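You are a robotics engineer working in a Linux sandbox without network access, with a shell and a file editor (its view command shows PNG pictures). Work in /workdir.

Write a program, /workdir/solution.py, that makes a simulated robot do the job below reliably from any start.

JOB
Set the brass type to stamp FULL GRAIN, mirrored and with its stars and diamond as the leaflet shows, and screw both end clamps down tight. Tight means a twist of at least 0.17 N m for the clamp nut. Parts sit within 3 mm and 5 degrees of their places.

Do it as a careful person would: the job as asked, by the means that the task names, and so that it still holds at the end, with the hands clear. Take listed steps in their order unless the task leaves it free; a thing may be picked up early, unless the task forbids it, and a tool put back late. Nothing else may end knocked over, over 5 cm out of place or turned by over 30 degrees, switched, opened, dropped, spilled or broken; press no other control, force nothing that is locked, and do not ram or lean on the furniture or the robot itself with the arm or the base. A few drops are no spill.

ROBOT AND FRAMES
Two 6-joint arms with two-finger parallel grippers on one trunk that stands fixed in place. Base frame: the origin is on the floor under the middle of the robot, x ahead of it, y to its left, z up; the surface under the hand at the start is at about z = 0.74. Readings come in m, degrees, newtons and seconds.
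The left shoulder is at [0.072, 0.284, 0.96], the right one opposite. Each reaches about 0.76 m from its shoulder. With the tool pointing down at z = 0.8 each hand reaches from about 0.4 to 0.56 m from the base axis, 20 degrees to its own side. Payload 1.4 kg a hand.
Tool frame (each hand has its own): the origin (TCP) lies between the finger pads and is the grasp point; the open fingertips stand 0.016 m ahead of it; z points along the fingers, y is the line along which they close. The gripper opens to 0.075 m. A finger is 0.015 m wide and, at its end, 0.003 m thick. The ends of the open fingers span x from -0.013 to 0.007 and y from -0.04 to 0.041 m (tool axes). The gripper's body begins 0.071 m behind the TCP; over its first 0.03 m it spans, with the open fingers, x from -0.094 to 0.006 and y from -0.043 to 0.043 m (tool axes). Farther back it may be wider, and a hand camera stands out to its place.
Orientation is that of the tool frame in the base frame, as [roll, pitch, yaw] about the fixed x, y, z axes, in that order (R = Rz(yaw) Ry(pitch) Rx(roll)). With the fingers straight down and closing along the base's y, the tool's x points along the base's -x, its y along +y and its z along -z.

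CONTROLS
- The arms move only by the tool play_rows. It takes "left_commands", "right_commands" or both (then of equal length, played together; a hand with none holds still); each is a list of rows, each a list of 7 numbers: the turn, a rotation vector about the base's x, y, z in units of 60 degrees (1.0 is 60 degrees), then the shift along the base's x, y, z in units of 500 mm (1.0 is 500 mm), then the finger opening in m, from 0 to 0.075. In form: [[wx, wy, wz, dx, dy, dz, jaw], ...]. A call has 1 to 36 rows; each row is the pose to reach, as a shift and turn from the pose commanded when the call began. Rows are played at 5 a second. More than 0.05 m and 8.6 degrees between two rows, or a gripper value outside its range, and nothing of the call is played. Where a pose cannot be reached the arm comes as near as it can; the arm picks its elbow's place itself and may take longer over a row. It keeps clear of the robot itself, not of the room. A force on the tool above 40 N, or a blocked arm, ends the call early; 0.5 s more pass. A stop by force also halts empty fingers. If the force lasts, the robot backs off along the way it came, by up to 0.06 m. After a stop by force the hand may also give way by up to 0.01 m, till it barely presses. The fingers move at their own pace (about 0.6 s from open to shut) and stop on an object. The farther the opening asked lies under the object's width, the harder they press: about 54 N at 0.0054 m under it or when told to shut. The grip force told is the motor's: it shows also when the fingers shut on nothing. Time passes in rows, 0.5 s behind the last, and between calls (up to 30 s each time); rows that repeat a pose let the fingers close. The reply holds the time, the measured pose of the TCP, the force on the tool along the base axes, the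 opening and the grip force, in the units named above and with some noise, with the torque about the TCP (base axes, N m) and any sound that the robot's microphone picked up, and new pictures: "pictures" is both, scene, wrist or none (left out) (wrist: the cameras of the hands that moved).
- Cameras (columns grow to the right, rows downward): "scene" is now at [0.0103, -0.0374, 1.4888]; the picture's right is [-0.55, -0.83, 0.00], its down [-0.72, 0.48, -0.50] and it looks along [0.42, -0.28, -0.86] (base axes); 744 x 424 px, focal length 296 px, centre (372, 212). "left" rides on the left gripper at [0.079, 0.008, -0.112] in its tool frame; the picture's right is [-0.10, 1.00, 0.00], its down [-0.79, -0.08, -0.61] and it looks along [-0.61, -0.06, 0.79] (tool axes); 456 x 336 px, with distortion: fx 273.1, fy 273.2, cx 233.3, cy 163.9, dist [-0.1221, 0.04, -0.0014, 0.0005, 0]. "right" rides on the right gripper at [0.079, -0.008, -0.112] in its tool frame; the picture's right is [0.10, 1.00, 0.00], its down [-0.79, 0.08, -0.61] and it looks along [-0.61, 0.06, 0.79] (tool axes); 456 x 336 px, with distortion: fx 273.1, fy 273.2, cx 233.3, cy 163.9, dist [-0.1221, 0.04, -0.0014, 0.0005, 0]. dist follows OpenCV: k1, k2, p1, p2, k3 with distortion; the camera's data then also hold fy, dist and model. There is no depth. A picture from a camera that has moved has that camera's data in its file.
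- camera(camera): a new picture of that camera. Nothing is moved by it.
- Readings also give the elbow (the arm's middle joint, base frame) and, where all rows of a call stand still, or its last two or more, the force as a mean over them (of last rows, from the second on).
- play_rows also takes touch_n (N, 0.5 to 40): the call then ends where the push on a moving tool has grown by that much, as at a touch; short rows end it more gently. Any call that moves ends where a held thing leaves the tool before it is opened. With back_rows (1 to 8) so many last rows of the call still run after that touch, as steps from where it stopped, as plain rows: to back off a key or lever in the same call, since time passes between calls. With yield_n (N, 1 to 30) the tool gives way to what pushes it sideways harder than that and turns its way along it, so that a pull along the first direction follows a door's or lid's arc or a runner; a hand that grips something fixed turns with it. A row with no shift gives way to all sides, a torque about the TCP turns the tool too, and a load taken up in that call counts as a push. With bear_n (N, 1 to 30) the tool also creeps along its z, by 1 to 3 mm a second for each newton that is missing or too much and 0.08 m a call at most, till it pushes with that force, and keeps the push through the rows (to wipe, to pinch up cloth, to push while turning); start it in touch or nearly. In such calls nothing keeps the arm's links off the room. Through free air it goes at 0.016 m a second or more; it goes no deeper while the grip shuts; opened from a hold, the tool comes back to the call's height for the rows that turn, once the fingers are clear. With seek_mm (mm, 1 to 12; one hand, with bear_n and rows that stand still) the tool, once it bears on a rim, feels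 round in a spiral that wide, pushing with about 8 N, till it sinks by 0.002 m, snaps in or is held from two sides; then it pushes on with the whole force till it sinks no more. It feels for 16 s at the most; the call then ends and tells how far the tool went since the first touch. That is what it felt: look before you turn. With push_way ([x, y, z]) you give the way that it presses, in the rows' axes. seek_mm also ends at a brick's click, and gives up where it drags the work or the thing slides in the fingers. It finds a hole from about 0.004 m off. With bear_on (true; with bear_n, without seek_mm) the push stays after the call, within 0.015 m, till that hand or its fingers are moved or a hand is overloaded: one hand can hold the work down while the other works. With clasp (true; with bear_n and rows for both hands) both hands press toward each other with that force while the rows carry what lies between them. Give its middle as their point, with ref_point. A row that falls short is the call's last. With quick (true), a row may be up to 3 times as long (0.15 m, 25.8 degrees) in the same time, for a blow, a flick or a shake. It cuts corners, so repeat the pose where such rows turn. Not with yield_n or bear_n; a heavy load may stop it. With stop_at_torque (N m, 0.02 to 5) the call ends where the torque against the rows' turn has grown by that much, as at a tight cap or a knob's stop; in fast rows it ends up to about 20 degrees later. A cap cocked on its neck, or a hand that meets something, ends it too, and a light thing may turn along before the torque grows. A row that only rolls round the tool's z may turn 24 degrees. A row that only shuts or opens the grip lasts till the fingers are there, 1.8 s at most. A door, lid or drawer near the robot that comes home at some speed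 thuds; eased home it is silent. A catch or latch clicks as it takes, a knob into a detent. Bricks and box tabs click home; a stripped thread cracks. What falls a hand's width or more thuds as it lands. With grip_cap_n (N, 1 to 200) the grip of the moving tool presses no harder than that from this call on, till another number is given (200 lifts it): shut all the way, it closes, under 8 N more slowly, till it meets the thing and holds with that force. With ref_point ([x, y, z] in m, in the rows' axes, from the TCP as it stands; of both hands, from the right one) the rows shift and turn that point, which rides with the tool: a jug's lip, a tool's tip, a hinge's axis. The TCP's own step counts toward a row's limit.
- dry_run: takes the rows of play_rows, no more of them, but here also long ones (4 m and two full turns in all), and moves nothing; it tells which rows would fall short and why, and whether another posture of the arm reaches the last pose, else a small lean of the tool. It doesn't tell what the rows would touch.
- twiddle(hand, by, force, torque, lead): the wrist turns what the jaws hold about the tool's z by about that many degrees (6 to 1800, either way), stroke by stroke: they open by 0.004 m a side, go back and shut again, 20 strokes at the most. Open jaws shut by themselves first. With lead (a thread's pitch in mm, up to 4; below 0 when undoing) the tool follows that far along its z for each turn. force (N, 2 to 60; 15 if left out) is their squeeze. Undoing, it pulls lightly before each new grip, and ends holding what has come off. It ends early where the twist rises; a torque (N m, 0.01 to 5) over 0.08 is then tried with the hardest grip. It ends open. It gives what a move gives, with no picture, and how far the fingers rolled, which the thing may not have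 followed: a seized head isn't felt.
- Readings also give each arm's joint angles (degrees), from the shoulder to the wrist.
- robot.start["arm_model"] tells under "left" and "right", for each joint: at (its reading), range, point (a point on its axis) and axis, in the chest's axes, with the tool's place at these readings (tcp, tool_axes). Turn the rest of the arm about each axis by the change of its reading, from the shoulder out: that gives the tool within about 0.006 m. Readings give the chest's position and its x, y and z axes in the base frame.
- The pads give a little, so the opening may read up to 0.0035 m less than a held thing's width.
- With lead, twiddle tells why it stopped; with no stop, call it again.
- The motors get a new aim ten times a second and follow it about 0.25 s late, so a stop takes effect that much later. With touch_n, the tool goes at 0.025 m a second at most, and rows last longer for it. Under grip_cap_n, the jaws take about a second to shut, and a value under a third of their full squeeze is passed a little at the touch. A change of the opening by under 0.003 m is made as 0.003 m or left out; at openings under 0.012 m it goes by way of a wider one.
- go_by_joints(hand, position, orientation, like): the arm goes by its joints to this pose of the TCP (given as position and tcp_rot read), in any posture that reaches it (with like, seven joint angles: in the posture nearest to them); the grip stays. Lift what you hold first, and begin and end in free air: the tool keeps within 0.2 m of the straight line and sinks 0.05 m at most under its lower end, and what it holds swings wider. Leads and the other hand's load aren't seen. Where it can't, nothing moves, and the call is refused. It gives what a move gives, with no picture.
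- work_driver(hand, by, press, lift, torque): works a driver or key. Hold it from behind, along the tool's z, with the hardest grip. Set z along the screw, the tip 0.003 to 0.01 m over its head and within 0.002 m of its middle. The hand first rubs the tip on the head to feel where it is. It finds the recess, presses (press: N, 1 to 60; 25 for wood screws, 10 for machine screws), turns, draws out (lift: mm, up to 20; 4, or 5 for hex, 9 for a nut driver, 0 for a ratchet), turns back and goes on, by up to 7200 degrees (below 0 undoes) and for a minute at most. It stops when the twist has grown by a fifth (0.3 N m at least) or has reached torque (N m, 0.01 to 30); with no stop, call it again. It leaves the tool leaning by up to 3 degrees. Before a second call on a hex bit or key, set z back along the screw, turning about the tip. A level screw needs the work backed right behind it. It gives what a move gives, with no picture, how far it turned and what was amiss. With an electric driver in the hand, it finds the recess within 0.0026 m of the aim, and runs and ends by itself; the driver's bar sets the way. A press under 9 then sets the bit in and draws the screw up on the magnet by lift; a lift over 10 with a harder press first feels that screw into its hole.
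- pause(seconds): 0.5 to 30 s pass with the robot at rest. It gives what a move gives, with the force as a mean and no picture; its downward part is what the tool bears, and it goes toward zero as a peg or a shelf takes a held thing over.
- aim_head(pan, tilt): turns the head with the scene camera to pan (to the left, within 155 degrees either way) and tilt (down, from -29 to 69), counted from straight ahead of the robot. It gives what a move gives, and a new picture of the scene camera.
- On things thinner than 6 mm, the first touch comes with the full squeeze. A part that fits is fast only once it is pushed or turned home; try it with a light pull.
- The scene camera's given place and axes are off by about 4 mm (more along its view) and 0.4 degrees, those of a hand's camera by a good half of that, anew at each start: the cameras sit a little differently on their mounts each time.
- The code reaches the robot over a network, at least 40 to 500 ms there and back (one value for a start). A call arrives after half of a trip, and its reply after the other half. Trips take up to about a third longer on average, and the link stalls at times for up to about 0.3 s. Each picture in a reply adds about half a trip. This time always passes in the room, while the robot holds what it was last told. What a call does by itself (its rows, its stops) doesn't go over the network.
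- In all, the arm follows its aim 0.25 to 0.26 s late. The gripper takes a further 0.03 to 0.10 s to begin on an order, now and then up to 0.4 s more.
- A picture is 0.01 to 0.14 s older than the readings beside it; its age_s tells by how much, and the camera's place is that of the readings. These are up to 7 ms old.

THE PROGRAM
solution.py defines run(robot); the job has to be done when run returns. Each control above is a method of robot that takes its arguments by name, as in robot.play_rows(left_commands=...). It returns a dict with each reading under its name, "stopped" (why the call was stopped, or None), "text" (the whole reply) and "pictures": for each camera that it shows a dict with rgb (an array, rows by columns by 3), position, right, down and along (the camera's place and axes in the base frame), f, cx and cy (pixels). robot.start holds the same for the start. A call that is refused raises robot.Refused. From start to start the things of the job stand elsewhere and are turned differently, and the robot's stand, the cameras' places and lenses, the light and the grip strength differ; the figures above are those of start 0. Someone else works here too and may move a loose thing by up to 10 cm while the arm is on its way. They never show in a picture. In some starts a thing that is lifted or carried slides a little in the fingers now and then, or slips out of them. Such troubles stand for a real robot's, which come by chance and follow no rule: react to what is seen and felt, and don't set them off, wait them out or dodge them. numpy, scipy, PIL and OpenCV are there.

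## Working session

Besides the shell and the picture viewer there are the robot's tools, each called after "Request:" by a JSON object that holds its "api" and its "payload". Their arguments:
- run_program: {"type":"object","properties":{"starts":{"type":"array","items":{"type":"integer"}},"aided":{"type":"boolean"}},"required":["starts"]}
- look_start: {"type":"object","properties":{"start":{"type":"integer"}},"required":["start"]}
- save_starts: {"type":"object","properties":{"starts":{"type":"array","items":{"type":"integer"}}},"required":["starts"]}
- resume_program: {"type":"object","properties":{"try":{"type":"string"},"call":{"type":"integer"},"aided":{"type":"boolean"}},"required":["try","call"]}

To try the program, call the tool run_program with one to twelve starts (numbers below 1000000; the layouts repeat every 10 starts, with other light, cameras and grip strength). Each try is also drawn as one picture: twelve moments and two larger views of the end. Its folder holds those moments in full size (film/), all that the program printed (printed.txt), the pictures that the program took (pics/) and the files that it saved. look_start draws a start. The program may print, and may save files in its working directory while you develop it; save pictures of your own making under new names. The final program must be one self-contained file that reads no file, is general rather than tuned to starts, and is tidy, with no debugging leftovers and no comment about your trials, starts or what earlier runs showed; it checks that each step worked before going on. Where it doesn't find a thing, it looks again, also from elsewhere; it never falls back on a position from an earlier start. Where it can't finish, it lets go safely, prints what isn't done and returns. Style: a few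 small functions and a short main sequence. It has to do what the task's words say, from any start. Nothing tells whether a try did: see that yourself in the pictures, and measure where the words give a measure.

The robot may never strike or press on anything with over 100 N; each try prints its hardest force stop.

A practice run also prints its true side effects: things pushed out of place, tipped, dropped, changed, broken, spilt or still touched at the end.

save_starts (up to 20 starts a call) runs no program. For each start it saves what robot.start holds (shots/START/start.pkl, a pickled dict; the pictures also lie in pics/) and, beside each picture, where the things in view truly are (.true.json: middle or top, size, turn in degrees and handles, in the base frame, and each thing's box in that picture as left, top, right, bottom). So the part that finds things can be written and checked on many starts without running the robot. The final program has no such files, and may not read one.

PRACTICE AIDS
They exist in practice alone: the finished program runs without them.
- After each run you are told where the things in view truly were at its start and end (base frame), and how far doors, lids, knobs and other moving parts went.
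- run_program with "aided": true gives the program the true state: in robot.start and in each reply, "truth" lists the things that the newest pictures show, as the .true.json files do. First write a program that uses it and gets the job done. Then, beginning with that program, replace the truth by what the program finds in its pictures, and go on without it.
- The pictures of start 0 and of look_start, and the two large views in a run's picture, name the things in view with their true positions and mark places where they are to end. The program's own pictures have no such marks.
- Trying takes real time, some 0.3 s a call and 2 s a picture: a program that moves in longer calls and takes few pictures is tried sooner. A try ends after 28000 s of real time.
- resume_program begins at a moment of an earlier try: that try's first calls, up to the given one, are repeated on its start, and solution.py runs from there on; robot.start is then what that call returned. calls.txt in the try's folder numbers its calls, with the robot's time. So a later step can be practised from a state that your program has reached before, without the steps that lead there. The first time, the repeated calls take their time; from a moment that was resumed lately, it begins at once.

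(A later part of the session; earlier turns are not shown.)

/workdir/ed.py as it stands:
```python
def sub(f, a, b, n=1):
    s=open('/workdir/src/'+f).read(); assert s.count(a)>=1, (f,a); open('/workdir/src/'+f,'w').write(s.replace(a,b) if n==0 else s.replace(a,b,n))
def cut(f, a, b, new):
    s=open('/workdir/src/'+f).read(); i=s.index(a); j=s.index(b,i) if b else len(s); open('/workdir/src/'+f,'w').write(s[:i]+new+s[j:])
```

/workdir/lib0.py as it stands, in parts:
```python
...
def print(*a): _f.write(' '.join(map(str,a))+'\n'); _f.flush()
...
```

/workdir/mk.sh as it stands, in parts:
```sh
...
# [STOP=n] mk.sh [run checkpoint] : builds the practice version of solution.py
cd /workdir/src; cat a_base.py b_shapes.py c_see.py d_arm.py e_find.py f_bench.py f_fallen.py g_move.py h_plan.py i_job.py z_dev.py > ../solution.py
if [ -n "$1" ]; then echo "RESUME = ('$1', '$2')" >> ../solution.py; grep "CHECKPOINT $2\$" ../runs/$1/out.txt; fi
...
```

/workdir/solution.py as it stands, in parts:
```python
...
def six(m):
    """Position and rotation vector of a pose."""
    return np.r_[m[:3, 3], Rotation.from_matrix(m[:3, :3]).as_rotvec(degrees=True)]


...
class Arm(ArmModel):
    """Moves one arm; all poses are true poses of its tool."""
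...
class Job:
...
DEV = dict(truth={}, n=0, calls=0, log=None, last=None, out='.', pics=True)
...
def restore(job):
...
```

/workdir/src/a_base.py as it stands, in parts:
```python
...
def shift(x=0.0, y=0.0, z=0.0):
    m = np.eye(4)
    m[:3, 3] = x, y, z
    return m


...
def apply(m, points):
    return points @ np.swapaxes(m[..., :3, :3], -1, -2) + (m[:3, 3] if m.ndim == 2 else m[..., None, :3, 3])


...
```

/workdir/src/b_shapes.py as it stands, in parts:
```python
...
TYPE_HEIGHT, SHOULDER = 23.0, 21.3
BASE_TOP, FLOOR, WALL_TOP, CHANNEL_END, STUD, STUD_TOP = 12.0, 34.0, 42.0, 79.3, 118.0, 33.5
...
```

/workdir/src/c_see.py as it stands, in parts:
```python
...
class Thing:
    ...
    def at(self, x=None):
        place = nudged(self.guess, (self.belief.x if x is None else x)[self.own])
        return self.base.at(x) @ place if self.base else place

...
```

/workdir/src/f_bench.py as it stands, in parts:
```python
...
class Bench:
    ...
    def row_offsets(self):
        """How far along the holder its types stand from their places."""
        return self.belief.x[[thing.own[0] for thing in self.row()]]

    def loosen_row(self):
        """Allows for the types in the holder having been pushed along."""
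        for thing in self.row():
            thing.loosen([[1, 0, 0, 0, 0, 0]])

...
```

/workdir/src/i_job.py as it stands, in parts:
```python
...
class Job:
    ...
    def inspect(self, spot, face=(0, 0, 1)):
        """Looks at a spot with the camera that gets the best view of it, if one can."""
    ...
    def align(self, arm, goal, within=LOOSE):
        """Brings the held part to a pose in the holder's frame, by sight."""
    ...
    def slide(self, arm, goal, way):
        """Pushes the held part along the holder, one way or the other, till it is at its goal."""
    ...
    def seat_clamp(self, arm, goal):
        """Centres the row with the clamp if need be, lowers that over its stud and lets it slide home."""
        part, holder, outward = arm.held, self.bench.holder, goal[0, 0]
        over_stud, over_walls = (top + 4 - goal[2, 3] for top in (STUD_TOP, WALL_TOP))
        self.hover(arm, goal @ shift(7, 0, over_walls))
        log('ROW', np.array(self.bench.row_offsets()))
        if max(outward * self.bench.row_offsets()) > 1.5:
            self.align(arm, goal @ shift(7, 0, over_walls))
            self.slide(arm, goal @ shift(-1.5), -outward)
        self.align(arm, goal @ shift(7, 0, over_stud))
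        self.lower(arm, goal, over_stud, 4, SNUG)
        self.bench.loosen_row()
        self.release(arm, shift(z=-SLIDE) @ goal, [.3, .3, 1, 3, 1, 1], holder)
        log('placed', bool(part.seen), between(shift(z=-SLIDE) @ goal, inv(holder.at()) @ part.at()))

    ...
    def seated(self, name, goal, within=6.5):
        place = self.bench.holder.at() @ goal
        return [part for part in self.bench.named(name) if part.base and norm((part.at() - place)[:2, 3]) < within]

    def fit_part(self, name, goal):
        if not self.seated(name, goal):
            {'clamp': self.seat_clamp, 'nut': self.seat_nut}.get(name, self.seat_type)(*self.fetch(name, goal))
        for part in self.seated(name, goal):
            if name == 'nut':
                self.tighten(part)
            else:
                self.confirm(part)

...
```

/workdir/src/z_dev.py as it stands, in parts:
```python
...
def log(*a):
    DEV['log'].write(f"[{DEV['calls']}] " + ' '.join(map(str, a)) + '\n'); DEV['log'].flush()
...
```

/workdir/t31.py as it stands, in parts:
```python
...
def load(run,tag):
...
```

```bash
cd /workdir; sed -n 420,548p runs/083_start11343/out.txt | grep -v "look .*clamp\*$" | cut -c1-150; for r in runs/083_start*; do echo $r; grep -A3 "slide \[.* 2[0-9]\.[0-9]* .*\] \[" $r/out.txt | awk '/slide/{l=$0} /align/{if(l){print l; print $0; l=""}}' | cut -c1-90; grep PROOF $r/out.txt | cut -c1-200; done
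```

```text
[737] holding [ 32.08  -0.    23.36 171.29  -0.   -55.32]
[739] in hand True [  30.97    0.3    23.04 -171.1    -0.25   55.72]
[745] ROW [ 0.48 -0.78 -1.39 -0.73 -0.34  0.21 -1.06 -0.89 -1.32 -1.95 -1.93 -0.48  9.  ]
[746] align [-0.28 -0.28  2.04  0.3   0.62  0.31]
[746] slide [ 8.22 -0.28 25.04  0.3   0.62  0.31] [-2.5, -0.4, -0.9]
[747] slide [ 1.93  0.7  26.66  0.44  0.85  0.38] [-5.7, -1.6, -0.2]
[748] slide [ 0.6  -0.39 25.94  0.28  0.84  0.4 ] [0.1, -1.1, -0.5]
[749] slide [-0.7   0.36 26.28  0.35  0.95  0.44] [-4.8, -1.7, -0.7]
[750] align [-8.82  0.92 11.68  0.25  0.93  0.37]
[752] align [-1.81 -0.96  1.28 -0.25 -0.51  0.35]
[754] align [-0.71 -0.28  0.84 -0.05 -0.36 -0.05]
[755] align [ 6.31 -0.21  0.92 -0.04 -0.49 -0.02]
[757] align [ 2.94 -0.36 -0.76 -0.16 -0.23 -0.09]
[759] align [ 1.16  0.56 -0.42  0.07 -0.22 -0.  ]
[761] align [ 0.19  0.1  -0.3  -0.06 -0.17  0.03]
[762] down [-0.46 -1.18 -8.18 -0.3   0.3   0.  ] [-4.0, -2.4, 3.4]
[765] HOME 24 24 1.0 0.0
[765] look right 0.7s holder
[765] placed True [ 0.  0.  0. -0. -0.  0.]
[765] CHECKPOINT 13
[765] PLAN clamp left merit 0.08 width 22 tilt 28 28 [-14.26  -0.    38.57] final
[770] look left 0.2s 
[772] look left 0.2s 
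[774] look left 0.3s 
[776] grip error [ 0.03  0.25  1.04 -0.06 -0.01 -0.16] opening 21.2 22 0
[776] holding [ 30.72  -0.    28.4  174.66  -0.   -43.53]
[778] in hand True [ 30.73  -0.18  28.46 174.5   -0.26 -43.56]
[783] ROW [ 0.04  1.97  2.06 -1.58  0.57 -0.3   0.28 -7.98 -0.15 -1.26 -0.74 -0.49  9.  ]
[784] align [ 0.68 -0.67  2.71 -0.43  0.32 -0.29]
[784] slide [-7.82 -0.67 25.71 -0.43  0.32 -0.29] [-0.1, 1.0, -0.4]
[785] slide [-2.35  0.92 27.35 -0.17  0.11 -0.48] [-3.4, 1.9, -0.4]
[786] slide [-1.09 -0.38 27.18 -0.25  0.3  -0.42] [-1.5, 0.1, 0.5]
[787] slide [-1.08 -0.46 26.2  -0.34  0.49 -0.36] [-3.3, 1.4, -0.4]
[788] slide [-0.97 -0.6  26.35 -0.34  0.68 -0.25] [-0.6, 1.6, 0.3]
[789] slide [-0.71 -0.6  26.27 -0.34  0.77 -0.24] [-2.5, 2.0, -0.4]
[790] slide [-0.29 -0.79 26.77 -0.34  0.78 -0.34] [-4.4, 1.4, -0.9]
[791] align [ 7.3  -0.15 12.11 -0.16  0.82 -0.23]
[793] align [ 5.   -1.88 -0.54 -0.04 -0.39 -0.23]
[795] align [ 2.94  0.2   2.3  -0.03 -0.35  0.01]
[797] SLID clamp 0 0.6314289379652185 0.8635974641292342 [ 0.2  -0.   -1.13 -0.07 -0.57  0.05]
[797] align [ 0.35  1.02  2.28  0.21 -0.66 -0.05]
[798] align [-6.85  1.04  2.36  0.29 -0.57 -0.04]
[800] align [-3.1  -0.72 -1.31 -0.05  0.67  0.02]
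[802] align [-2.49 -0.34  0.27 -0.06  0.35  0.25]
[804] align [-1.54 -0.51  0.37 -0.02  0.49  0.16]
[806] align [-2.39 -0.48 -1.31 -0.14  0.82  0.01]
[808] look left 0.7s holder clamp* U?
[808] align [-2.49 -0.63 -2.15  0.09  0.88  0.17]
[810] look left 0.7s holder clamp* U?
[810] align [-2.17 -1.14 -0.46 -0.01  0.62  0.15]
[812] SLID clamp 0 0.5226206293528841 0.8713041219739677 [-0.09  0.01 -1.11 -0.01 -0.89 -0.  ]
[812] align [-3.06 -0.38  0.31 -0.1  -0.41  0.12]
[814] align [-2.71 -0.45  1.19 -0.1   0.69  0.2 ]
[816] align [-2.69 -0.42  0.87 -0.1   0.76  0.11]
[818] SLID clamp 0 False 0.9194685886240384 [ 0.12 -0.    1.58  0.03  1.73 -0.02]
[818] align [-1.61 -0.42 -2.14 -0.21  2.39  0.07]
[819] TROUBLE Trouble('the clamp cannot be brought over its place')
[819] CHECKPOINT t819
[828] set down [-2.06 -2.16 -1.22 -0.11  0.05 -0.56]
[831] look left 0.5s holder
[831] PLAN clamp left merit 0.49 width 22 tilt 4 4 [-17.79   0.    37.18] final
[835] look left 0.5s holder L? star? F? U?
[837] look left 0.5s holder star? F? U?
[839] look left 0.5s holder star?
[840] grip error [ 0.88 -0.32  0.57 -0.15  0.23  0.23] opening 20.9 22 0
[840] holding [-19.46   0.    36.42   0.   176.23   0.  ]
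[842] look left 0.5s holder star? clamp* F? U?
[842] in hand True [-19.56  -0.31  36.54  -0.88 176.36   0.05]
[847] look left 0.6s holder A? clamp* N? I?
[848] ROW [-1.4  -0.97 -1.57 -2.29  0.69 -2.03 -1.66 -8.75  0.   -3.6  -1.15 -0.82  9.  ]
[849] look left 0.6s holder A? clamp* N?
[849] align [ 0.33  1.33  2.13 -0.19  0.16  0.36]
[851] look left 0.6s holder A? clamp* N?
[851] align [ 0.47  1.43  1.36  0.15 -0.03  0.18]
[853] look left 0.5s holder A? clamp* N?
[853] align [-0.21  0.09  0.36  0.06  0.14  0.21]
[853] slide [-8.71  0.09 23.36  0.06  0.14  0.21] [0.5, -0.9, -1.4]
[854] slide [-2.05 -0.08 24.38  0.16 -0.   -0.18] [-3.3, 1.3, -1.7]
[855] slide [ 0.01  0.96 24.91  0.26 -0.02 -0.17] [2.3, -0.1, -0.9]
[856] align [ 8.21  1.1  10.59  0.28  1.05 -0.14]
[858] align [ 1.93 -0.84  1.12 -0.22  0.09  0.31]
[860] align [-0.07 -0.19  0.62 -0.14 -0.01  0.06]
[861] align [-7.13 -0.2   0.72 -0.18 -0.06  0.06]
[863] align [-1.81 -0.56 -0.8   0.    0.09  0.1 ]
[865] align [-0.26  0.08 -0.13  0.03 -0.21  0.08]
[866] down [  0.19  -0.49 -13.14  -0.06  -0.23   0.13] [-2.9, 1.3, 2.6]
[869] look left 0.6s holder R?
[869] placed False [ 0.  0.  0. -0. -0.  0.]
[873] HOME 24 24 1.0 0.0
[873] look left 0.6s holder N?
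[873] CHECKPOINT 14
[873] PLAN nut right merit 0.61 width 24 tilt 0 0 [ 0. -0. 26.] final
[878] look right 0.5s holder N?
[881] look right 0.6s holder N?
[884] look right 0.6s holder N?
runs/083_start11010
[543] slide [-0.32  0.12 26.51  0.07 -0.12 -0.21] [-2.6, 0.3, -0.4]
[544] align [-9.3   0.69 11.74  0.12 -0.67 -0.24]
[951] PROOF [] [-0.6, -0.1, 0.2, 0.1, -0.2, -0.7, -0.7, -0.3, -0.1, -0.7, -0.5, -0.9, -0.0, -0.0, 0.3, -0.3]
runs/083_start11121
[647] slide [-0.07  1.61 24.85  0.07  0.52  0.86] [-3.0, -1.8, -1.2]
[648] align [-7.63  2.7  10.15 -0.13  0.51  0.73]
[1033] PROOF [] [-0.5, -0.3, -0.0, -0.1, 0.1, 0.6, -0.2, -1.0, -0.6, -0.5, -0.7, 0.1, 0.0, -0.0, 0.3, -0.3]
runs/083_start11232
[704] slide [-0.27  0.91 26.06  0.35  0.58 -0.07] [0.8, -0.4, 0.2]
[705] align [-8.59  2.09 11.48  0.39 -0.2  -0.2 ]
[753] slide [-0.12 -0.58 23.85 -0.02  0.05 -0.01] [-1.1, 2.7, -0.7]
[754] align [ 7.63 -0.33  9.34 -0.02  0.78 -0.07]
[1074] PROOF [] [0.9, 0.6, 0.9, 0.3, -0.7, -1.2, -1.1, -1.0, -0.5, 0.1, -0.5, -0.0, -0.0, 0.0, 0.5, -0.4]
runs/083_start11343
[749] slide [-0.7   0.36 26.28  0.35  0.95  0.44] [-4.8, -1.7, -0.7]
[750] align [-8.82  0.92 11.68  0.25  0.93  0.37]
[790] slide [-0.29 -0.79 26.77 -0.34  0.78 -0.34] [-4.4, 1.4, -0.9]
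[791] align [ 7.3  -0.15 12.11 -0.16  0.82 -0.23]
[855] slide [ 0.01  0.96 24.91  0.26 -0.02 -0.17] [2.3, -0.1, -0.9]
[856] align [ 8.21  1.1  10.59  0.28  1.05 -0.14]
[1242] PROOF ['U', 'G', 'N'] [2.5, 2.7, -4.2, 2.8, 3.0, 3.3, -4.4, 3.2, 3.9, -2.5, -5.5, -0.0, 0.0, 0.0, 0.3, -0.3]
runs/083_start11454
[572] slide [ 0.29 -0.98 27.38 -0.04  0.58 -0.15] [-1.4, 0.3, -1.0]
[573] align [-9.64 -0.86 16.83  0.05  0.24 -0.49]
[934] PROOF [] [0.5, 0.5, 0.7, -0.6, -0.5, -0.3, -0.1, 0.3, 0.0, 0.3, 0.2, -0.7, 0.0, 0.0, 0.3, -0.2]
runs/083_start11565
[615] slide [-0.23  0.8  23.68  0.11 -0.05  0.56] [0.8, -0.4, -0.5]
[616] align [-7.84  1.75  9.43  0.15 -0.04  0.46]
[958] PROOF [] [2.2, 1.9, 2.0, 1.9, 1.8, 2.8, 2.3, 2.5, 2.7, 0.6, 0.5, 0.4, 0.0, 0.0, 0.6, -0.2]
runs/083_start11676
[624] slide [-0.1   0.4  22.11  0.16 -0.16  0.54] [-2.2, -1.2, -0.5]
[625] align [-7.8   1.42  6.97  0.17 -1.01  0.45]
[999] PROOF [] [0.1, -0.4, -0.4, -0.5, -0.8, -0.6, -0.5, -0.8, -0.5, -0.4, -0.5, -0.2, -0.0, -0.0, 0.2, -0.3]
runs/083_start11787
[580] slide [ 0.25  0.33 24.71  0.21 -0.62  0.04] [-2.1, -2.9, -0.5]
[581] align [-7.29  1.41  9.92  0.28 -0.73 -0.05]
[1066] PROOF ['diamond', 'G', 'R', 'A', 'I', 'N'] [2.3, 2.5, 2.8, 3.0, 2.7, 3.1, 3.1, 3.0, 3.4, 3.8, 3.3, 1.6, 0.0, 0.0, 0.3, -0.2]
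runs/083_start11898
[609] slide [ 0.14 -0.64 26.44 -0.54  0.15  0.24] [4.1, -3.3, -0.2]
[610] align [-7.89 -1.78 11.35 -0.55  0.03  0.12]
[1021] PROOF [] [0.1, 0.2, 0.2, 0.2, -0.0, -0.4, -0.5, -0.5, 0.1, 0.6, 0.0, 0.5, -0.0, 0.0, 0.3, -0.3]
runs/083_start11909
[555] slide [-0.6  -0.45 24.49  0.18 -0.05  0.54] [-2.4, -2.0, -0.9]
[556] align [-8.31  0.99 10.06  0.26 -0.07  0.39]
[919] PROOF [] [0.4, 0.3, 0.4, 0.4, 0.2, -0.3, 0.0, -0.1, 0.4, 0.9, -0.1, 0.3, 0.0, 0.0, 0.7, -0.3]
```

```bash
cd /workdir; for r in runs/083_start*; do grep -m1 ROW $r/out.txt | cut -c1-120; done; cat > t71.py <<'E'
import sys,types,pickle,glob,re,numpy as np
m=types.ModuleType('S'); sys.modules['S']=m; exec(compile(open('/workdir/old/sol082.py').read(),'s.py','exec'),m.__dict__)
for run in sorted(glob.glob('runs/08[123]_start*')):
  out=[]
  for k in (12,15):
    try: x,cov,h,things,arms,placed,calls=pickle.load(open(f'{run}/ck{k}.pkl','rb'))
    except Exception as e: continue
    row=sorted([t for t in things if t['base'] and t['name'] in m.TYPES],key=lambda t:-t['guess'][0,3])
    o=np.array([x[t['own'][0]] for t in row]); out.append(f'{np.quantile(o,.75):5.1f} {o.min():5.1f} {o.max():5.1f} |')
  p=[l for l in open(run+'/out.txt') if 'PROOF' in l]
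  print(run[5:],*out,p[-1].strip()[6:110] if p else '')
E
python3 t71.py; sed -n 60,150p src/f_bench.py
```

```text
[539] ROW [-0.01 -0.95 -0.43 -0.02 -0.73 -0.21 -0.09 -0.13 -0.3   0.48 -0.67 -0.41  9.  ]
[644] ROW [-0.11  0.15  0.54 -0.11 -0.37 -1.08 -0.39 -0.24 -0.64 -0.67 -0.19 -0.62  9.  ]
[701] ROW [-0.73  0.37  0.47  0.8  -1.87 -1.43 -1.36 -1.44 -2.05 -1.02 -1.06 -1.33  9.  ]
[745] ROW [ 0.48 -0.78 -1.39 -0.73 -0.34  0.21 -1.06 -0.89 -1.32 -1.95 -1.93 -0.48  9.  ]
[569] ROW [ 0.41 -0.03  0.29 -0.66  0.07  0.16  0.37 -0.43  0.52 -0.    0.36 -0.43  9.  ]
[611] ROW [ 1.62  0.53  0.3   2.23 -0.5   1.71  2.38  2.18  2.61  1.35  1.73  2.6   9.  ]
[618] ROW [ 0.91 -0.4  -0.68 -0.74 -0.47 -0.68 -0.67 -0.55 -0.5  -0.55 -0.84 -2.02  9.  ]
[571] ROW [2.84 2.46 2.88 3.05 3.44 3.09 3.18 1.02 2.57 3.02 2.76 0.34 9.  ]
[604] ROW [-0.75  0.15 -0.86  1.03  0.12 -1.47 -1.04 -0.51  0.03 -0.82 -1.07 -1.27  9.  ]
[549] ROW [ 0.22  0.28  0.14  0.19 -0.09 -0.34 -0.47 -0.37 -0.05 -0.65 -0.45 -0.13  9.  ]
081_start9010   0.1  -1.2   0.4 |  -0.0  -1.2   0.3 |  PROOF [] [-0.3, -0.0, 0.3, 0.2, -0.2, -1.1, -0.5, -0.2, -0.4, -0.3, -0.2, -0.6, -0.0, -0.0, 0.2, -0.2]
081_start9121  -0.7  -1.3  -0.2 |   0.1  -0.6   0.7 |  PROOF [] [0.5, -0.1, -0.3, -0.1, -0.2, 0.1, -0.1, -0.7, -0.5, -0.3, -0.4, 0.1, -0.0, 0.0, 0.1, -0.1]
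081_start9232  -0.2  -4.3   1.1 |  -0.1  -1.2   0.7 | PROOF [] [0.6, 0.7, -0.0, -0.4, -0.7, -0.6, -0.5, -0.3, 0.2, -0.6, -0.9, -0.7, 0.0, 0.0, 0.4, -0.4]
081_start9343  -0.0  -0.8   1.9 |  -0.2  -0.7   0.2 |  PROOF [] [-0.6, -0.3, -0.1, 0.1, 0.2, -0.3, -0.0, -0.4, -0.4, -1.0, -0.5, -0.5, 0.0, -0.0, 0.4, -0.2]
081_start9454   0.5  -0.4   0.6 |   0.3  -0.1   0.6 | PROOF [] [0.1, 0.2, 0.6, 0.3, 0.1, 0.4, 0.1, 0.1, 0.2, 0.6, 0.3, -0.4, 0.0, -0.0, 0.2, -0.1]
081_start9565   2.0  -1.2   2.5 |   1.7  -1.7   1.9 | PROOF [] [1.4, 1.4, 1.8, 1.5, 1.6, 2.1, 2.0, 2.1, 2.2, 0.5, -0.8, -0.7, 0.0, -0.0, 0.3, -0.3]
081_start9676  -0.7  -2.3  -0.4 |   0.2  -0.7   0.5 |  PROOF [] [-0.2, -0.6, -0.3, -0.3, -0.4, -0.0, -0.1, 0.1, 0.4, 0.4, 0.4, 0.4, 0.0, 0.0, 0.4, -0.2]
081_start9787   1.2  -0.6   2.0 |   1.2  -0.6   1.6 |  PROOF [] [0.1, 0.1, 0.2, 0.5, 0.2, 0.7, 0.5, 0.8, 0.9, 0.2, -0.3, -0.3, -0.0, 0.0, 0.3, -0.2]
081_start9898   0.1  -1.0   0.8 |   0.5   0.3   1.0 |  PROOF [] [0.4, 0.3, 0.4, 0.4, 0.4, 0.5, 0.4, 0.5, 0.5, 1.0, 0.3, 0.5, 0.0, 0.0, 0.3, -0.2]
081_start9909   0.5  -1.1   0.7 |   1.0   0.3   1.5 | PROOF [] [1.0, 0.7, 0.9, 0.9, 0.7, 0.3, 0.3, 0.5, 0.9, 1.1, 0.8, 1.6, 0.0, -0.0, 0.4, -0.3]
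082_start10010   0.4  -1.6   0.8 |  -1.1  -2.4  -0.5 |  PROOF [] [-2.3, -2.0, -1.9, -2.2, -2.1, -1.8, -1.6, -1.2, -0.9, -0.8, -0.7, -1.2, -0.0, -0.0, 0.2, -0.1
082_start10121  -1.3  -2.5  -0.3 |  -0.5  -1.1   1.2 |  PROOF [] [1.1, -0.4, -1.0, -0.9, -0.9, -0.6, -0.8, -1.1, -0.8, -0.6, -0.9, -0.3, -0.0, 0.0, 0.3, -0.2]
082_start10232  -0.5  -2.2  -0.0 |   0.4  -1.1   0.8 |  PROOF [] [0.3, 0.3, 0.7, 0.7, -1.1, -1.0, -0.8, -0.6, -0.0, 0.0, -0.3, -0.2, 0.0, 0.0, 0.5, -0.4]
082_start10343 
082_start10454  -0.2  -1.1   0.1 |  -0.3  -0.8  -0.2 | PROOF [] [-0.6, -0.5, -0.4, -0.5, -0.6, -0.2, -0.1, -0.6, -0.2, 0.1, -0.3, -0.9, 0.0, -0.0, 0.4, 0.0]
082_start10565  -0.5  -3.5  -0.1 |  -0.0  -0.8   1.1 | PROOF [] [0.9, 0.8, -0.4, -0.5, -0.6, 0.1, -0.1, -0.0, 0.3, 0.0, -0.4, -0.1, 0.0, 0.0, 0.5, -0.3]
082_start10676  -0.4  -6.6   0.3 |  -0.0  -7.5   0.5 |  PROOF ['I'] [-0.4, -0.7, -0.5, -0.4, -0.5, -0.3, -0.2, 0.2, 0.4, -0.3, 0.1, 0.0, 0.0, 0.5, -0.2]
082_start10787   2.1  -0.9   3.2 |   2.9  -0.2   3.0 |  PROOF ['A'] [1.7, 1.9, 2.1, 2.4, 2.1, 2.6, 2.6, 2.8, 3.1, 0.8, -0.2, 0.2, 0.0, 0.0, 0.4, -0.1]
082_start10898  -0.9  -2.1  -0.4 |  -1.1  -2.2  -0.4 |  PROOF [] [-2.2, -1.9, -2.0, -1.4, -1.9, -2.1, -1.9, -1.6, -1.2, -0.4, -1.1, -0.6, 0.0, 0.0, 0.4, -0.1]
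082_start10909  -0.7  -1.7  -0.1 |  -0.5  -1.4  -0.3 | PROOF [] [-0.7, -1.5, -1.3, -1.3, -1.4, -1.3, -1.1, -0.9, -0.4, -0.3, -0.5, -0.1, 0.0, 0.0, 0.5, -0.3]
083_start11010  -0.2  -1.3   0.5 |  -0.3  -1.0   0.0 | PROOF [] [-0.6, -0.1, 0.2, 0.1, -0.2, -0.7, -0.7, -0.3, -0.1, -0.7, -0.5, -0.9, -0.0, -0.0, 0.3, -0.3]
083_start11121  -1.2  -2.3  -0.5 |  -0.2  -1.1   0.5 |  PROOF [] [-0.5, -0.3, -0.0, -0.1, 0.1, 0.6, -0.2, -1.0, -0.6, -0.5, -0.7, 0.1, 0.0, -0.0, 0.3, -0.3]
083_start11232  -0.6  -2.0   0.8 |   0.3  -1.3   0.8 |  PROOF [] [0.9, 0.6, 0.9, 0.3, -0.7, -1.2, -1.1, -1.0, -0.5, 0.1, -0.5, -0.0, -0.0, 0.0, 0.5, -0.4]
083_start11343  -0.3  -2.0   0.4 |   3.2  -5.6   3.6 |  PROOF ['U', 'G', 'N'] [2.5, 2.7, -4.2, 2.8, 3.0, 3.3, -4.4, 3.2, 3.9, -2.5, -5.5, -0.0, 0.0, 0.0, 0.3, 
083_start11454   0.6  -0.5   0.8 |   0.3  -0.7   0.7 | PROOF [] [0.5, 0.5, 0.7, -0.6, -0.5, -0.3, -0.1, 0.3, 0.0, 0.3, 0.2, -0.7, 0.0, 0.0, 0.3, -0.2]
083_start11565   1.5  -0.4   2.1 |   2.3  -0.1   2.9 | PROOF [] [2.2, 1.9, 2.0, 1.9, 1.8, 2.8, 2.3, 2.5, 2.7, 0.6, 0.5, 0.4, 0.0, 0.0, 0.6, -0.2]
083_start11676  -0.3  -1.4   0.1 |  -0.3  -0.7   0.4 | PROOF [] [0.1, -0.4, -0.4, -0.5, -0.8, -0.6, -0.5, -0.8, -0.5, -0.4, -0.5, -0.2, -0.0, -0.0, 0.2, -0.3]
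083_start11787   1.9  -0.4   2.4 |   3.5   2.0   4.0 |  PROOF ['diamond', 'G', 'R', 'A', 'I', 'N'] [2.3, 2.5, 2.8, 3.0, 2.7, 3.1, 3.1, 3.0, 3.4, 3.8, 3.3, 1.6,
083_start11898  -0.4  -1.8   0.3 |   0.2  -0.5   0.8 |  PROOF [] [0.1, 0.2, 0.2, 0.2, -0.0, -0.4, -0.5, -0.5, 0.1, 0.6, 0.0, 0.5, -0.0, 0.0, 0.3, -0.3]
083_start11909  -0.3  -1.2   0.1 |   0.4  -0.3   0.8 | PROOF [] [0.4, 0.3, 0.4, 0.4, 0.2, -0.3, 0.0, -0.1, 0.4, 0.9, -0.1, 0.3, 0.0, 0.0, 0.7, -0.3]
    def named(self, name):
        return [thing for thing in self.things if thing.name == name]

    def missing(self):
        return {name for name in PARTS if len(self.named(name)) < PARTS.count(name)}

    def lose(self, part):
        """Forgets a part, all but the spot where to look for it."""
        if part in self.things:
            self.things.remove(part)
        self.hints.insert(0, np.r_[(part.arm.tool @ part.at() if part.arm else part.at())[:2, 3], TABLE_Z + 15])

    def row(self):
        return [thing for thing in self.things if thing.base and thing.name in TYPES]

    def row_offsets(self):
        """How far along the holder its types stand from their places."""
        return self.belief.x[[thing.own[0] for thing in self.row()]]

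    def loosen_row(self):
        """Allows for the types in the holder having been pushed along."""
        for thing in self.row():
            thing.loosen([[1, 0, 0, 0, 0, 0]])

    def inside(self, points):
        """Whether points lie in the work area round the holder."""
        across, away = np.moveaxis(apply(inv(self.holder.at()), points)[..., :2], -1, 0)
        return (abs(across - 80) < 460) & (abs(away - 40) < 360)

    def on_board(self, points, margin=0):
        points = apply(inv(self.named('board')[0].at()), points)
        return (abs(points[..., :2]) < BOARD.max(0)[:2] + margin).all(-1)

    def overview(self, picture):
        """Tells whether the scene camera shows holder, board and leaflet, and notes where the parts seem to be."""
        slots, eye = self.belief.add([4, 4, 6, .4, .4, .4]), camera_pose(picture)
        view = View(self.belief, picture, lambda x: nudged(eye, x[slots]), slots)
        view.balance(view.pixels(apply(inv(eye), box(range(250, 650, 20), range(-400, 400, 20), [TABLE_Z]))))
        if not self.holder:
            places = box((380, 500), range(-420, 421, 140), range(-150, -29, 10))
            self.holder = self.find_large(view, 'holder', shift(z=TABLE_Z), places)
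            if not self.holder:
                return False
            self.things.append(Thing(self.belief, 'surroundings', self.holder.at(), [0] * 6))
        for name, places in (('board', box((-270, 270), (-80, 40), (-10, 0, 10))),
                             ('leaflet', box((-60, 60), (180, 270), range(-10, 11, 4)))):
            if not self.named(name) and not self.find_large(view, name, self.holder.at(), places):
                return False
        patches = [point for point, _, _ in blobs(view, unexplained(view, self.things)) if self.inside(point)]
        self.hints = sorted(patches, key=lambda point: point[1])
        return True

    def doubt_everything(self):
        """Forgets the parts of which there seem to be too many, and notes the whole table as worth a look."""
        surplus = {name for name in (*TYPES, *PARTS) if len(self.named(name)) > PARTS.count(name)}
        for thing in list(self.things):
            if thing.name in surplus and not thing.base and not self.on_board(thing.at()[:3, 3]):
                self.lose(thing)
        spots = box(range(-320, 461, 40), range(-240, 301, 40), [15])
        spots = apply(self.holder.at(), spots[np.argsort(norm(spots - (100, 0, 0), axis=1))])
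        bare = Relief(self.things, 0).room(np.eye(4), spots[:, None]) > 0
        self.hints += list(spots[bare | self.on_board(spots)])

    def find_large(self, view, name, frame, places):
        """Looks for a large thing round these places (x, y, heading) of a frame."""
        features = unexplained(view, self.things)
        if name != 'board':
            features -= cv2.blur(features, (41, 41))
        lean = spin(0, 58 if name == 'leaflet' else 0)
        guesses = [(name, frame @ shift(x, y) @ spin(2, yaw) @ lean) for x, y, yaw in places]
        for _, place in itertools.islice(best_guesses(view, features, guesses, 25), 6):
            thing = Thing(self.belief, name, place, [15, 15, .1, .05, .05, 6])
            if locate(view, thing, self.things, .5):
                self.things.append(thing)
                return thing

    def observe(self, view):
        """Brings all that is known up to date with a picture of a hand's camera."""
        pixels = np.mgrid[8:450:10, 8:240:10].T.reshape(-1, 2) * 1.0
        bare = np.isinf(cast(view.bodies(self.things), view.rays(pixels))[0]) & self.inside(view.ground(pixels, 0))
        view.balance(pixels[bare] if view.shows(pixels[bare]).sum() > 20 else pixels)
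        if not view.arm.calibrated:
            self.holder.seen = locate(view, self.holder, self.things, .72)
            return
        eye = view.eye(self.belief.x)[:3, 3]
        for thing in sorted(self.things, key=lambda thing: (thing.name != 'holder', norm(thing.at()[:3, 3] - eye))):
            thing.seen = None
            if thing.arm is view.arm:
                thing.seen = locate_held(view, thing, self.things)
            elif thing.name == 'clamp' and thing.base:
                thing.seen = clamp_is_home(view, thing, self.things)
```

```bash
cd /workdir; python3 - <<'E'
from ed import *
sub('f_bench.py','''    def row_offsets(self):
        """How far along the holder its types stand from their places."""
        return self.belief.x[[thing.own[0] for thing in self.row()]]
''','''    def creep(self):
        """How far the row has been pushed toward its beginning by the types that were slid against it."""
        return np.quantile(self.belief.x[[thing.own[0] for thing in self.row()]], .75)
''')
sub('i_job.py','''        """Centres the row with the clamp if need be, lowers that over its stud and lets it slide home."""
        part, holder, outward = arm.held, self.bench.holder, goal[0, 0]
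''','''        """Lowers a clamp over its stud and lets it slide home. The first one pushes back a row that has crept."""
        part, holder, crept = arm.held, self.bench.holder, goal[0, 3] > 0 and self.bench.creep() > 1.5
''')
sub('i_job.py','''        log('ROW', np.array(self.bench.row_offsets()))
        if max(outward * self.bench.row_offsets()) > 1.5:
            self.align(arm, goal @ shift(7, 0, over_walls))
            self.slide(arm, goal @ shift(-1.5), -outward)
''','''        log('ROW', crept, self.bench.creep())
        if crept:
            self.align(arm, goal @ shift(7, 0, over_walls))
            self.slide(arm, goal @ shift(-4), -1)
''')
sub('i_job.py','''    def fit_part(self, name, goal):
        if not self.seated(name, goal):
''','''    def measure_row(self):
        self.bench.loosen_row()
        self.inspect(apply(self.bench.holder.at(), np.array([0, 0, FLOOR + TYPE_HEIGHT])))
        log('MEASURED', self.bench.creep(), [(t.name, bool(t.seen)) for t in self.bench.row()])

    def fit_part(self, name, goal):
        if name == 'clamp':
            self.measure_row()
        if not self.seated(name, goal):
''')
E
cat src/z_dev.py; cat fin.sh mk.sh; sed -n 150,215p src/f_bench.py
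```

```text
# ================================================================ development harness
import pickle, time, traceback, os, sys
np.set_printoptions(precision=2, suppress=True, linewidth=200)
DEV = dict(truth={}, n=0, calls=0, log=None, last=None, out='.', pics=True)
def log(*a):
    DEV['log'].write(f"[{DEV['calls']}] " + ' '.join(map(str, a)) + '\n'); DEV['log'].flush()
def tname(n):
    return {'end clamp': 'clamp', 'clamp nut': 'nut', 'star type': 'star', 'diamond type': 'diamond'}.get(n, n[7].upper() if n.startswith('letter') else n)
def truth_pose(t):
    return shift(t['centre'][0] * 1000, t['centre'][1] * 1000, t['foot_top_z'][0] * 1000) @ spin(2, t['yaw'])
class Recorder:
    def __init__(s, robot, old=()):
        s.robot, s.calls, s.old, s.Refused = robot, [], list(old), getattr(robot, 'Refused', RuntimeError)
        s.start = s.old.pop(0)[2] if s.old else robot.start
        s.calls.append(('start', {}, dict(s.start)))
    def __getattr__(s, name):
        def f(**k):
            DEV['calls'] += 1
            if s.old:
                n, k0, r = s.old.pop(0)
                if n != name: raise SystemExit(f'replay mismatch {n} {name} at {DEV["calls"]}')
            elif s.robot is None: raise SystemExit('end of replay')
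            else: r = dict(getattr(s.robot, name)(**k))
            s.calls.append((name, k, r))
            if r.get('truth'): DEV['last'] = r['truth']
            if r.get('stopped'): log('  STOPPED', name, r['stopped'])
            return r
        return f
def overlay(view, things, s=2):
    im = np.clip(view.colour * .6, 0, 1)[:250, :, ::-1] ** (1 / 2.2)
    im = cv2.resize((im * 255).astype(np.uint8), None, fx=s, fy=s, interpolation=cv2.INTER_CUBIC)
    for t in things:
        if t.arm not in (None, view.arm) or t.name in ('chest', 'surroundings'): continue
        P = view.relative(t, t.belief.x)
        for u in edges(view, t.shape, P, view.bodies(things, t))[0]:
            cv2.circle(im, tuple(((u + .5) * s - .5).round().astype(int)), 0, (0, 255, 0) if t.seen else (0, 0, 255), -1)
        m = apply(P, t.shape.middle)
        if m[2] > 30 and t.shape.radius < 40: cv2.putText(im, t.name, tuple(np.int32(view.pixels(m[None])[0] * s + (14, -14))), 0, .5, (255, 0, 0) if t.seen else (0, 0, 255), 1)
    cv2.putText(im, str(DEV['calls']), (4, 16), 0, .6, (0, 0, 255), 2)
    return im
def versus(thing, truths):
    if thing.name not in PARTS: return ''
    P = thing.arm.tool @ thing.at() if thing.arm else thing.at()
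    mid = apply(P, np.array([0, 0, {'nut': 11, 'clamp': 17}.get(thing.name, 11.5)]))
    c = [(norm(d), d, t) for t in truths or () if tname(t['name']) == thing.name for d in [mid - np.multiply(t['centre'], 1000)]]
    if not c: return ''
    _, d, t = min(c, key=lambda c: c[0]); p = PERIOD[thing.name]
    return f"({d[0]:.1f},{d[1]:.1f},{d[2]:.1f},y{(heading(P) - t['yaw'] + p / 2) % p - p / 2:.0f},t{np.degrees(np.arccos(min(1, P[2, 2]))):.0f}/{t['tilt']})"
_observe = Bench.observe
def observe(self, view):
    t0, old = time.process_time(), list(self.things)
    _observe(self, view)
    log('look', view.arm.side, f'{time.process_time() - t0:.1f}s', ' '.join(('+' if t not in old else '') + t.name + ('*' if t.arm else '') + ('' if t.seen else '?') + versus(t, DEV['last']) for t in self.things if t.seen is not None and (t.seen is False or t not in old or t.arm or t.name == 'holder' or DEV.get('all'))),
        *['-' + t.name for t in old if t not in self.things])
    if DEV['pics']: cv2.imwrite(f"{DEV['out']}/o{DEV['calls']:04d}.jpg", overlay(view, self.things))
Bench.observe = observe
def report(job):
    H = job.bench.holder.at()
    for t in job.bench.things: log(t.name, six(inv(H) @ t.at()))
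    for a in job.arms: log(a.side, a.belief.x[a.slots])
RESUME = STOP = None
def checkpoint(job, tag=None):
    B, tag = job.bench, tag or len(job.placed)
    things = [dict(vars(t), belief=None, shape=[k for k, v in SHAPES.items() if v is t.shape][0], arm=t.arm and t.arm.side, base=bool(t.base)) for t in B.things]
    arms = [{k: v for k, v in vars(a).items() if k not in ('belief', 'robot', 'bench', 'reply', 'held')} for a in job.arms]
    pickle.dump((B.belief.x, B.belief.cov, B.hints, things, arms, job.placed, DEV['calls']), open(f"{DEV['out']}/ck{tag}.pkl", 'wb'))
    log('CHECKPOINT', tag)
    if tag == STOP: raise KeyError('stop')
_recover = Job.recover
def recover(job):
    checkpoint(job, f"t{DEV['calls']}")
    _recover(job)
Job.recover = recover
def restore(job):
    if not RESUME: return False
    B = job.bench
    B.belief.x, B.belief.cov, B.hints, things, arms, job.placed, DEV['calls'] = pickle.load(open(f'/workdir/runs/{RESUME[0]}/ck{RESUME[1]}.pkl', 'rb'))
    B.things = []
    for a, d in zip(job.arms, arms): vars(a).update(d)
    for d in things:
        t = Thing.__new__(Thing); vars(t).update(d); t.belief, t.shape = B.belief, SHAPES[t.shape or t.name]; B.things.append(t)
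        if t.arm:
            t.arm = job.arms[t.arm == 'left']; t.arm.held = t
            if t.arm.opening < 2 or 'left the tool' in (job.robot.start.get('stopped') or ''): B.lose(t); t.arm.held = None
    B.holder = B.named('holder')[0]; job.able = [a for a in job.arms if a.calibrated]
    for t in B.things: t.base = B.holder if t.base else None
    if 'experiment' in globals() and not experiment(job): raise KeyError('experiment over')
    if str(RESUME[1]).startswith('t'): _attempt(job, _recover, job)
    return True
_attempt = Job.attempt
def attempt(job, action, *arguments):
    if action == job.prepare:
        job.placed, job.index = [], 0
        if restore(job): return
    if action != job.fit_part: return _attempt(job, action, *arguments)
    job.index += 1
    if job.index > len(job.placed):
        checkpoint(job)
        _attempt(job, action, *arguments)
        job.placed.append(arguments[0])
Job.attempt = attempt
_run = run
def run(robot, old=()):
    DEV['log'] = open(DEV['out'] + '/out.txt', 'w')
    rec = Recorder(robot, old)
    try: _run(rec)
    except Hopeless as e: log('HOPELESS', e); print('HOPELESS', e)
    except Exception: log(traceback.format_exc()[-700:]); print(traceback.format_exc()[-100:])
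    finally:
        if robot is not None: pickle.dump(rec.calls, open('calls.pkl', 'wb'))
#!/bin/bash
# builds the final solution.py
cd /workdir/src; python3 - <<'P'
import re
parts=[open(f+'.py').read().strip('\n') for f in 'a_base b_shapes c_see d_arm e_find f_bench f_fallen g_move h_plan i_job'.split()]
s='\n\n\n'.join(parts)+'\n'
s=re.sub(r'(?m)^ *log\(.*\n','',s)
open('../solution.py','w').write(s)
P
cd ..; python3 -m py_compile solution.py; python3 -m pyflakes solution.py 2>/dev/null; wc -l solution.py; awk 'length>130' solution.py | wc -l
#!/bin/bash
# [STOP=n] mk.sh [run checkpoint] : builds the practice version of solution.py
cd /workdir/src; cat a_base.py b_shapes.py c_see.py d_arm.py e_find.py f_bench.py f_fallen.py g_move.py h_plan.py i_job.py z_dev.py > ../solution.py
if [ -n "$1" ]; then echo "RESUME = ('$1', '$2')" >> ../solution.py; grep "CHECKPOINT $2\$" ../runs/$1/out.txt; fi
if [ -n "$STOP" ]; then echo "STOP = $STOP" >> ../solution.py; fi
if [ -n "$EXP" ]; then cat $EXP >> ../solution.py; fi
python3 -m py_compile ../solution.py
                thing.seen = clamp_is_home(view, thing, self.things)
            elif thing is self.holder or thing.name == 'board':
                thing.seen = locate(view, thing, self.things)
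            elif thing.name in (*TYPES, *PARTS) and not thing.arm and in_view(view, thing, self.things) > .5:
                thing.seen = locate(view, thing, self.things)
        self.discover(view, self.doubts(view))
        self.update_hints(view)

    def doubts(self, view):
        """The loose parts that plainly don't fit, show more clearly than before, or leave a patch next to them."""
        parts = [thing for thing in self.things if thing.name in (*TYPES, *PARTS) and not (thing.base or thing.arm)]
        doubted = [part for part in parts if in_view(view, part, self.things) > .9
                   and (not part.seen or 1.15 * part.clarity < min(view.clarity(part.at()[:3, 3]), 1.4))]
        patches = list(blobs(view, unexplained(view, [thing for thing in self.things if thing not in doubted])))
        return [part for part in parts if part in doubted
                or any(warm == is_warm(part.name) and part.distance(point) < 25 for point, warm, _ in patches)]

    def update_hints(self, view):
        """Drops the spots that a picture shows well, and adds the patches in it that nothing explains."""
        self.patches = [(point, warm) for point, warm, _ in blobs(view, unexplained(view, self.things))
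                        if self.inside(point) and view.clarity(point) > .4]
        unseen = [spot for spot in self.hints if view.clarity(spot) < .9
                  or not visible(view, spot + box((-18, 18), (-18, 18), [15]), self.things).all()]
        parts = [apply(part.at(), part.shape.middle) for part in self.things if part.name in PARTS and not part.arm]
        self.hints = [spot for spot in [point for point, _ in self.patches] + unseen if far(spot, parts)]

    def discover(self, view, doubted):
        """Adds the parts that are new in a picture, and drops doubted ones for which nothing is left to explain."""
        tried, found = [], []
        while True:
            sure = [thing for thing in self.things if thing not in doubted]
            features = unexplained(view, sure)
            new = [blob for blob in blobs(view, features, whole=True) if self.inside(blob[0])
                   and view.clarity(blob[0]) > .7 and all(norm(blob[0] - old) > 4 for old in tried)]
            if not new:
                break
            tried.append(new[0][0])
            if part := self.identify(view, features, *new[0], sure):
                found.append(self.admit(view, features, part, doubted))
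        for part in doubted:
            if in_view(view, part, sure) > .9 and is_gone(view, unexplained(view, found), part):
                self.things.remove(part)

    def admit(self, view, features, part, doubted):
        """Takes in a part instead of the doubted ones in its place, unless one of them is more like the picture."""
        points = apply(part.at(), part.shape.middle if is_warm(part.name) else part.shape.at)
        rivals = [old for old in doubted if is_warm(old.name) == is_warm(part.name) and old.distance(points) < 1]
        best = max([old for old in rivals if old.seen] + [part],
                   key=lambda one: likeness(view, features, one.shape, view.relative(one, self.belief.x))[0])
        log('RIVALS', [(one.name, round(likeness(view, features, one.shape, view.relative(one, self.belief.x))[0]), one.seen and round(float(one.seen), 2), round(heading(one.at()))) for one in rivals + [part]]) if rivals else 0
        kept = (rivals or [part])[0]
        vars(kept).update(vars(best), clarity=part.clarity)
        self.things = [thing for thing in self.things if thing not in rivals] + [kept]
        doubted[:] = [old for old in doubted if old not in rivals]
        return kept

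    def identify(self, view, features, point, warm, size, others):
        """The part that a patch shows, if any."""
        level = GROOVE if self.on_board(point, -8) else 0
        fitted = list(candidates(view, features, shift(*point[:2], level), warm, size, others))
        if not fitted:
            return None
        _, name, place = max(fitted, key=lambda one: one[0])
        sigma = [8, 8, .1 + level / 5, .05, .05, 8 * (PERIOD[name] > 15)]
        part, points = Thing(self.belief, name.split()[-1], place, sigma, SHAPES[name]), apply(place, SHAPES[name].at)
        gap = min(other.distance(points) for other in others if not other.arm)
```

```bash
cd /workdir; ./mk.sh 083_start11787 12; cat > t72.py <<'E'
import sys,types,pickle,numpy as np,os
m=types.ModuleType('S'); sys.modules['S']=m; exec(compile(open('/workdir/solution.py').read(),'s.py','exec'),m.__dict__)
calls=pickle.load(open('runs/083_start11787/calls.pkl','rb'))
os.makedirs('/tmp/t72',exist_ok=True); m.DEV['out']='/tmp/t72'; m.DEV['log']=sys.stdout
class R:
    start=calls[531][2]
    def play_rows(s,**k): print('rows',{a:len(b) for a,b in k.items()}); raise SystemExit
job=m.Job(R()); m.restore(job)
print(job.bench.creep())
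steps=list(m.steps()); print([(n,g[0,3]>0) for n,g in steps[12:]])
m.Arm.travel=lambda a,t: print('travel',a.side,m.six(m.inv(job.bench.holder.at())@t@a.nominal_mount), (lambda p:(p[:,:2]/p[:,2:]).round(2).tolist())(m.apply(m.inv(t@a.nominal_mount)@job.bench.holder.at(),np.array([[78,0,57.],[0,0,57],[-78,0,57]]))))
m.Arm.look=lambda a: None
job.measure_row()
E
python3 t72.py; ./fin.sh; awk 'length>120' solution.py; grep -n "row_offsets\|log(\|DEV\|traceback" solution.py
```

```text
[531] CHECKPOINT 12
1.9373383103202344
[('clamp', np.True_), ('clamp', np.False_), ('nut', np.True_), ('nut', np.False_)]
1940 solution.py
0
Traceback (most recent call last):
  File "/workdir/t72.py", line 13, in <module>
    job.measure_row()
    ~~~~~~~~~~~~~~~^^
  File "s.py", line 1905, in measure_row
  File "s.py", line 1557, in inspect
  File "s.py", line 1281, in vantages
  File "s.py", line 1147, in reading
  File "s.py", line 639, in read_pose
KeyError: 'right_position'
```

```bash
cd /workdir; cp solution.py /tmp/final.py; ./mk.sh 083_start11787 12; sed -i "s/start=calls\[531\]\[2\]/start=[c[2] for c in calls[:532] if 'right_position' in c[2]][-1]/" t72.py; python3 t72.py; ./fin.sh; cmp solution.py /tmp/final.py; python3 - <<'E'
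import ast,re
s=open('/workdir/solution.py').read()
t=ast.parse(s)
names=[n.name for n in ast.walk(t) if isinstance(n,(ast.FunctionDef,ast.ClassDef))]
names+=[x.id for n in t.body if isinstance(n,ast.Assign) for tg in n.targets for x in ast.walk(tg) if isinstance(x,ast.Name)]
names+=[a.asname or a.name for n in t.body if isinstance(n,(ast.Import,ast.ImportFrom)) for a in n.names]
print([n for n in set(names) if len(re.findall(r'\b'+re.escape(n)+r'\b',s))<2])
for f in ast.walk(t):
    if isinstance(f,ast.FunctionDef):
        st={x.id for x in ast.walk(f) if isinstance(x,ast.Name) and isinstance(x.ctx,ast.Store)}
        ld={x.id for x in ast.walk(f) if isinstance(x,ast.Name) and isinstance(x.ctx,ast.Load)}
        u=st-ld-{'_'}
        if u: print(f.name,u)
E
sed -n 1,30p solution.py; grep -n "#" solution.py | grep -v "# -----" | cut -c1-150
```

```text
[531] CHECKPOINT 12
1.9373383103202344
[('clamp', np.True_), ('clamp', np.False_), ('nut', np.True_), ('nut', np.False_)]
travel left [-97.52 -18.07 195.07  91.65 106.29  50.3 ] [[-0.05, 0.04], [0.0, -0.25], [0.11, -0.86]]
[531] MEASURED 1.9373383103202344 [('U', True), ('I', True), ('star', True), ('G', True), ('A', True), ('L', True), ('R', True), ('N', True), ('F', True), ('diamond', True), ('L', True), ('star', True)]
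1940 solution.py
0
[]
seat_type {'part'}
seat_clamp {'part'}
"""Sets FULL GRAIN in the type holder and screws both end clamps down.

Lengths are in mm and angles in degrees; poses are 4 x 4 matrices. The arms' readings are some
degrees off, so a Kalman filter learns their errors, together with the places of the things, from
the edges that the hand cameras see. Every grasp is planned against a model of the table.
"""
import functools
import itertools
from collections import namedtuple

import cv2
import numpy as np
from numpy.linalg import inv, norm
from scipy.ndimage import find_objects, label
from scipy.spatial import ConvexHull
from scipy.spatial.transform import Rotation

TABLE_Z = 740.0


class Trouble(Exception):
    """A step did not work out, and may be tried again."""


class Hopeless(Exception):
    """The job cannot be finished."""


# ---------------------------------------------------------------- poses

235:# Width of each type, and its sign as it prints (outlines in 0.096 mm, holes after a bar).
298:    shape.corners = box(range(-45, 46, 15), range(-45, 46, 15), (-40, 2))  # How far it may stick out when carried.
348:# The turn after which a shape looks the same.
350:# How clamps and nuts can come to rest: the shape that they show, and which direction of it points up.
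415:# The share of edges that agree, less a toll for a great change; how many of the sign's agree, less half of all.
417:BURNT = .94  # A colour above this may be any brighter.
474:        tint[burnt[..., 0] & (closed(np.uint8(tint < -.9), 15) > 0)] = -1  # What is burnt out amid brass is a sign.
607:    stiff[6, 6] = 0.3 ** -2  # The last unknown is how far light spills over dark edges.
640:SLACK = [.5, .5, .4, .12, .12, .12]  # What the error model leaves over at one pose.
740:    noise = [.08, .08, 3, 3, 3, .1] if thing.name == 'nut' else [.08, .08, .2, .1, .1, .1]  # Glare blurs a nut's size.
1069:Sight = namedtuple('Sight', 'view eye tinted bodies')  # A picture as it was understood when it was taken.
1119:    total = 4 * (tilt(place) < 150)  # A type seldom comes to rest on its sign.
1206:            change *= max(.65, 1 - 1.3 / (norm(change) + .1))  # The joints tend to overshoot.
1238:            # The berth that things are given widens on the way out, and narrows on the way in.
1324:Grasp = namedtuple('Grasp', 'merit arm hold width')  # The hold is the pose of the tool in the frame of the part.
1325:JAW_ROOM = 11  # How much wider than a part the fingers open round it.
1326:NUT_JAW, SWEEP_STEP = 33, 8  # The opening round a nut on its stud, and the steps in which it is turned.
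1327:UPRIGHT = 8  # A part that leans by more has to be stood up first.
1328:YAWS, PITCHES = box(range(0, 360, 15), range(0, 360, 4), [0]).T[:2]  # All the ways to turn the hand to a part.
1458:    ideal = bench.belief.x.copy()  # At a goal, the row gives way to the new part till each type is in its place.
1519:LOOSE, SNUG = (1.8, 1.3, 3.5, 1.2, 1.2, 1.2), (1, 1, 2.5, 1, 1, 1)  # How well to aim before lowering a part.
1520:GAP = .2  # Between two types, as the leaflet has them.
1521:TIGHT = .17 + .07  # In N m: the twist asked for, and the wrist's own friction.
1661:            patches.append((spot, False))  # Steel doesn't stand out from the holder.
1747:                aim = aim @ shift(1)  # It has caught on the end of the walls.
```

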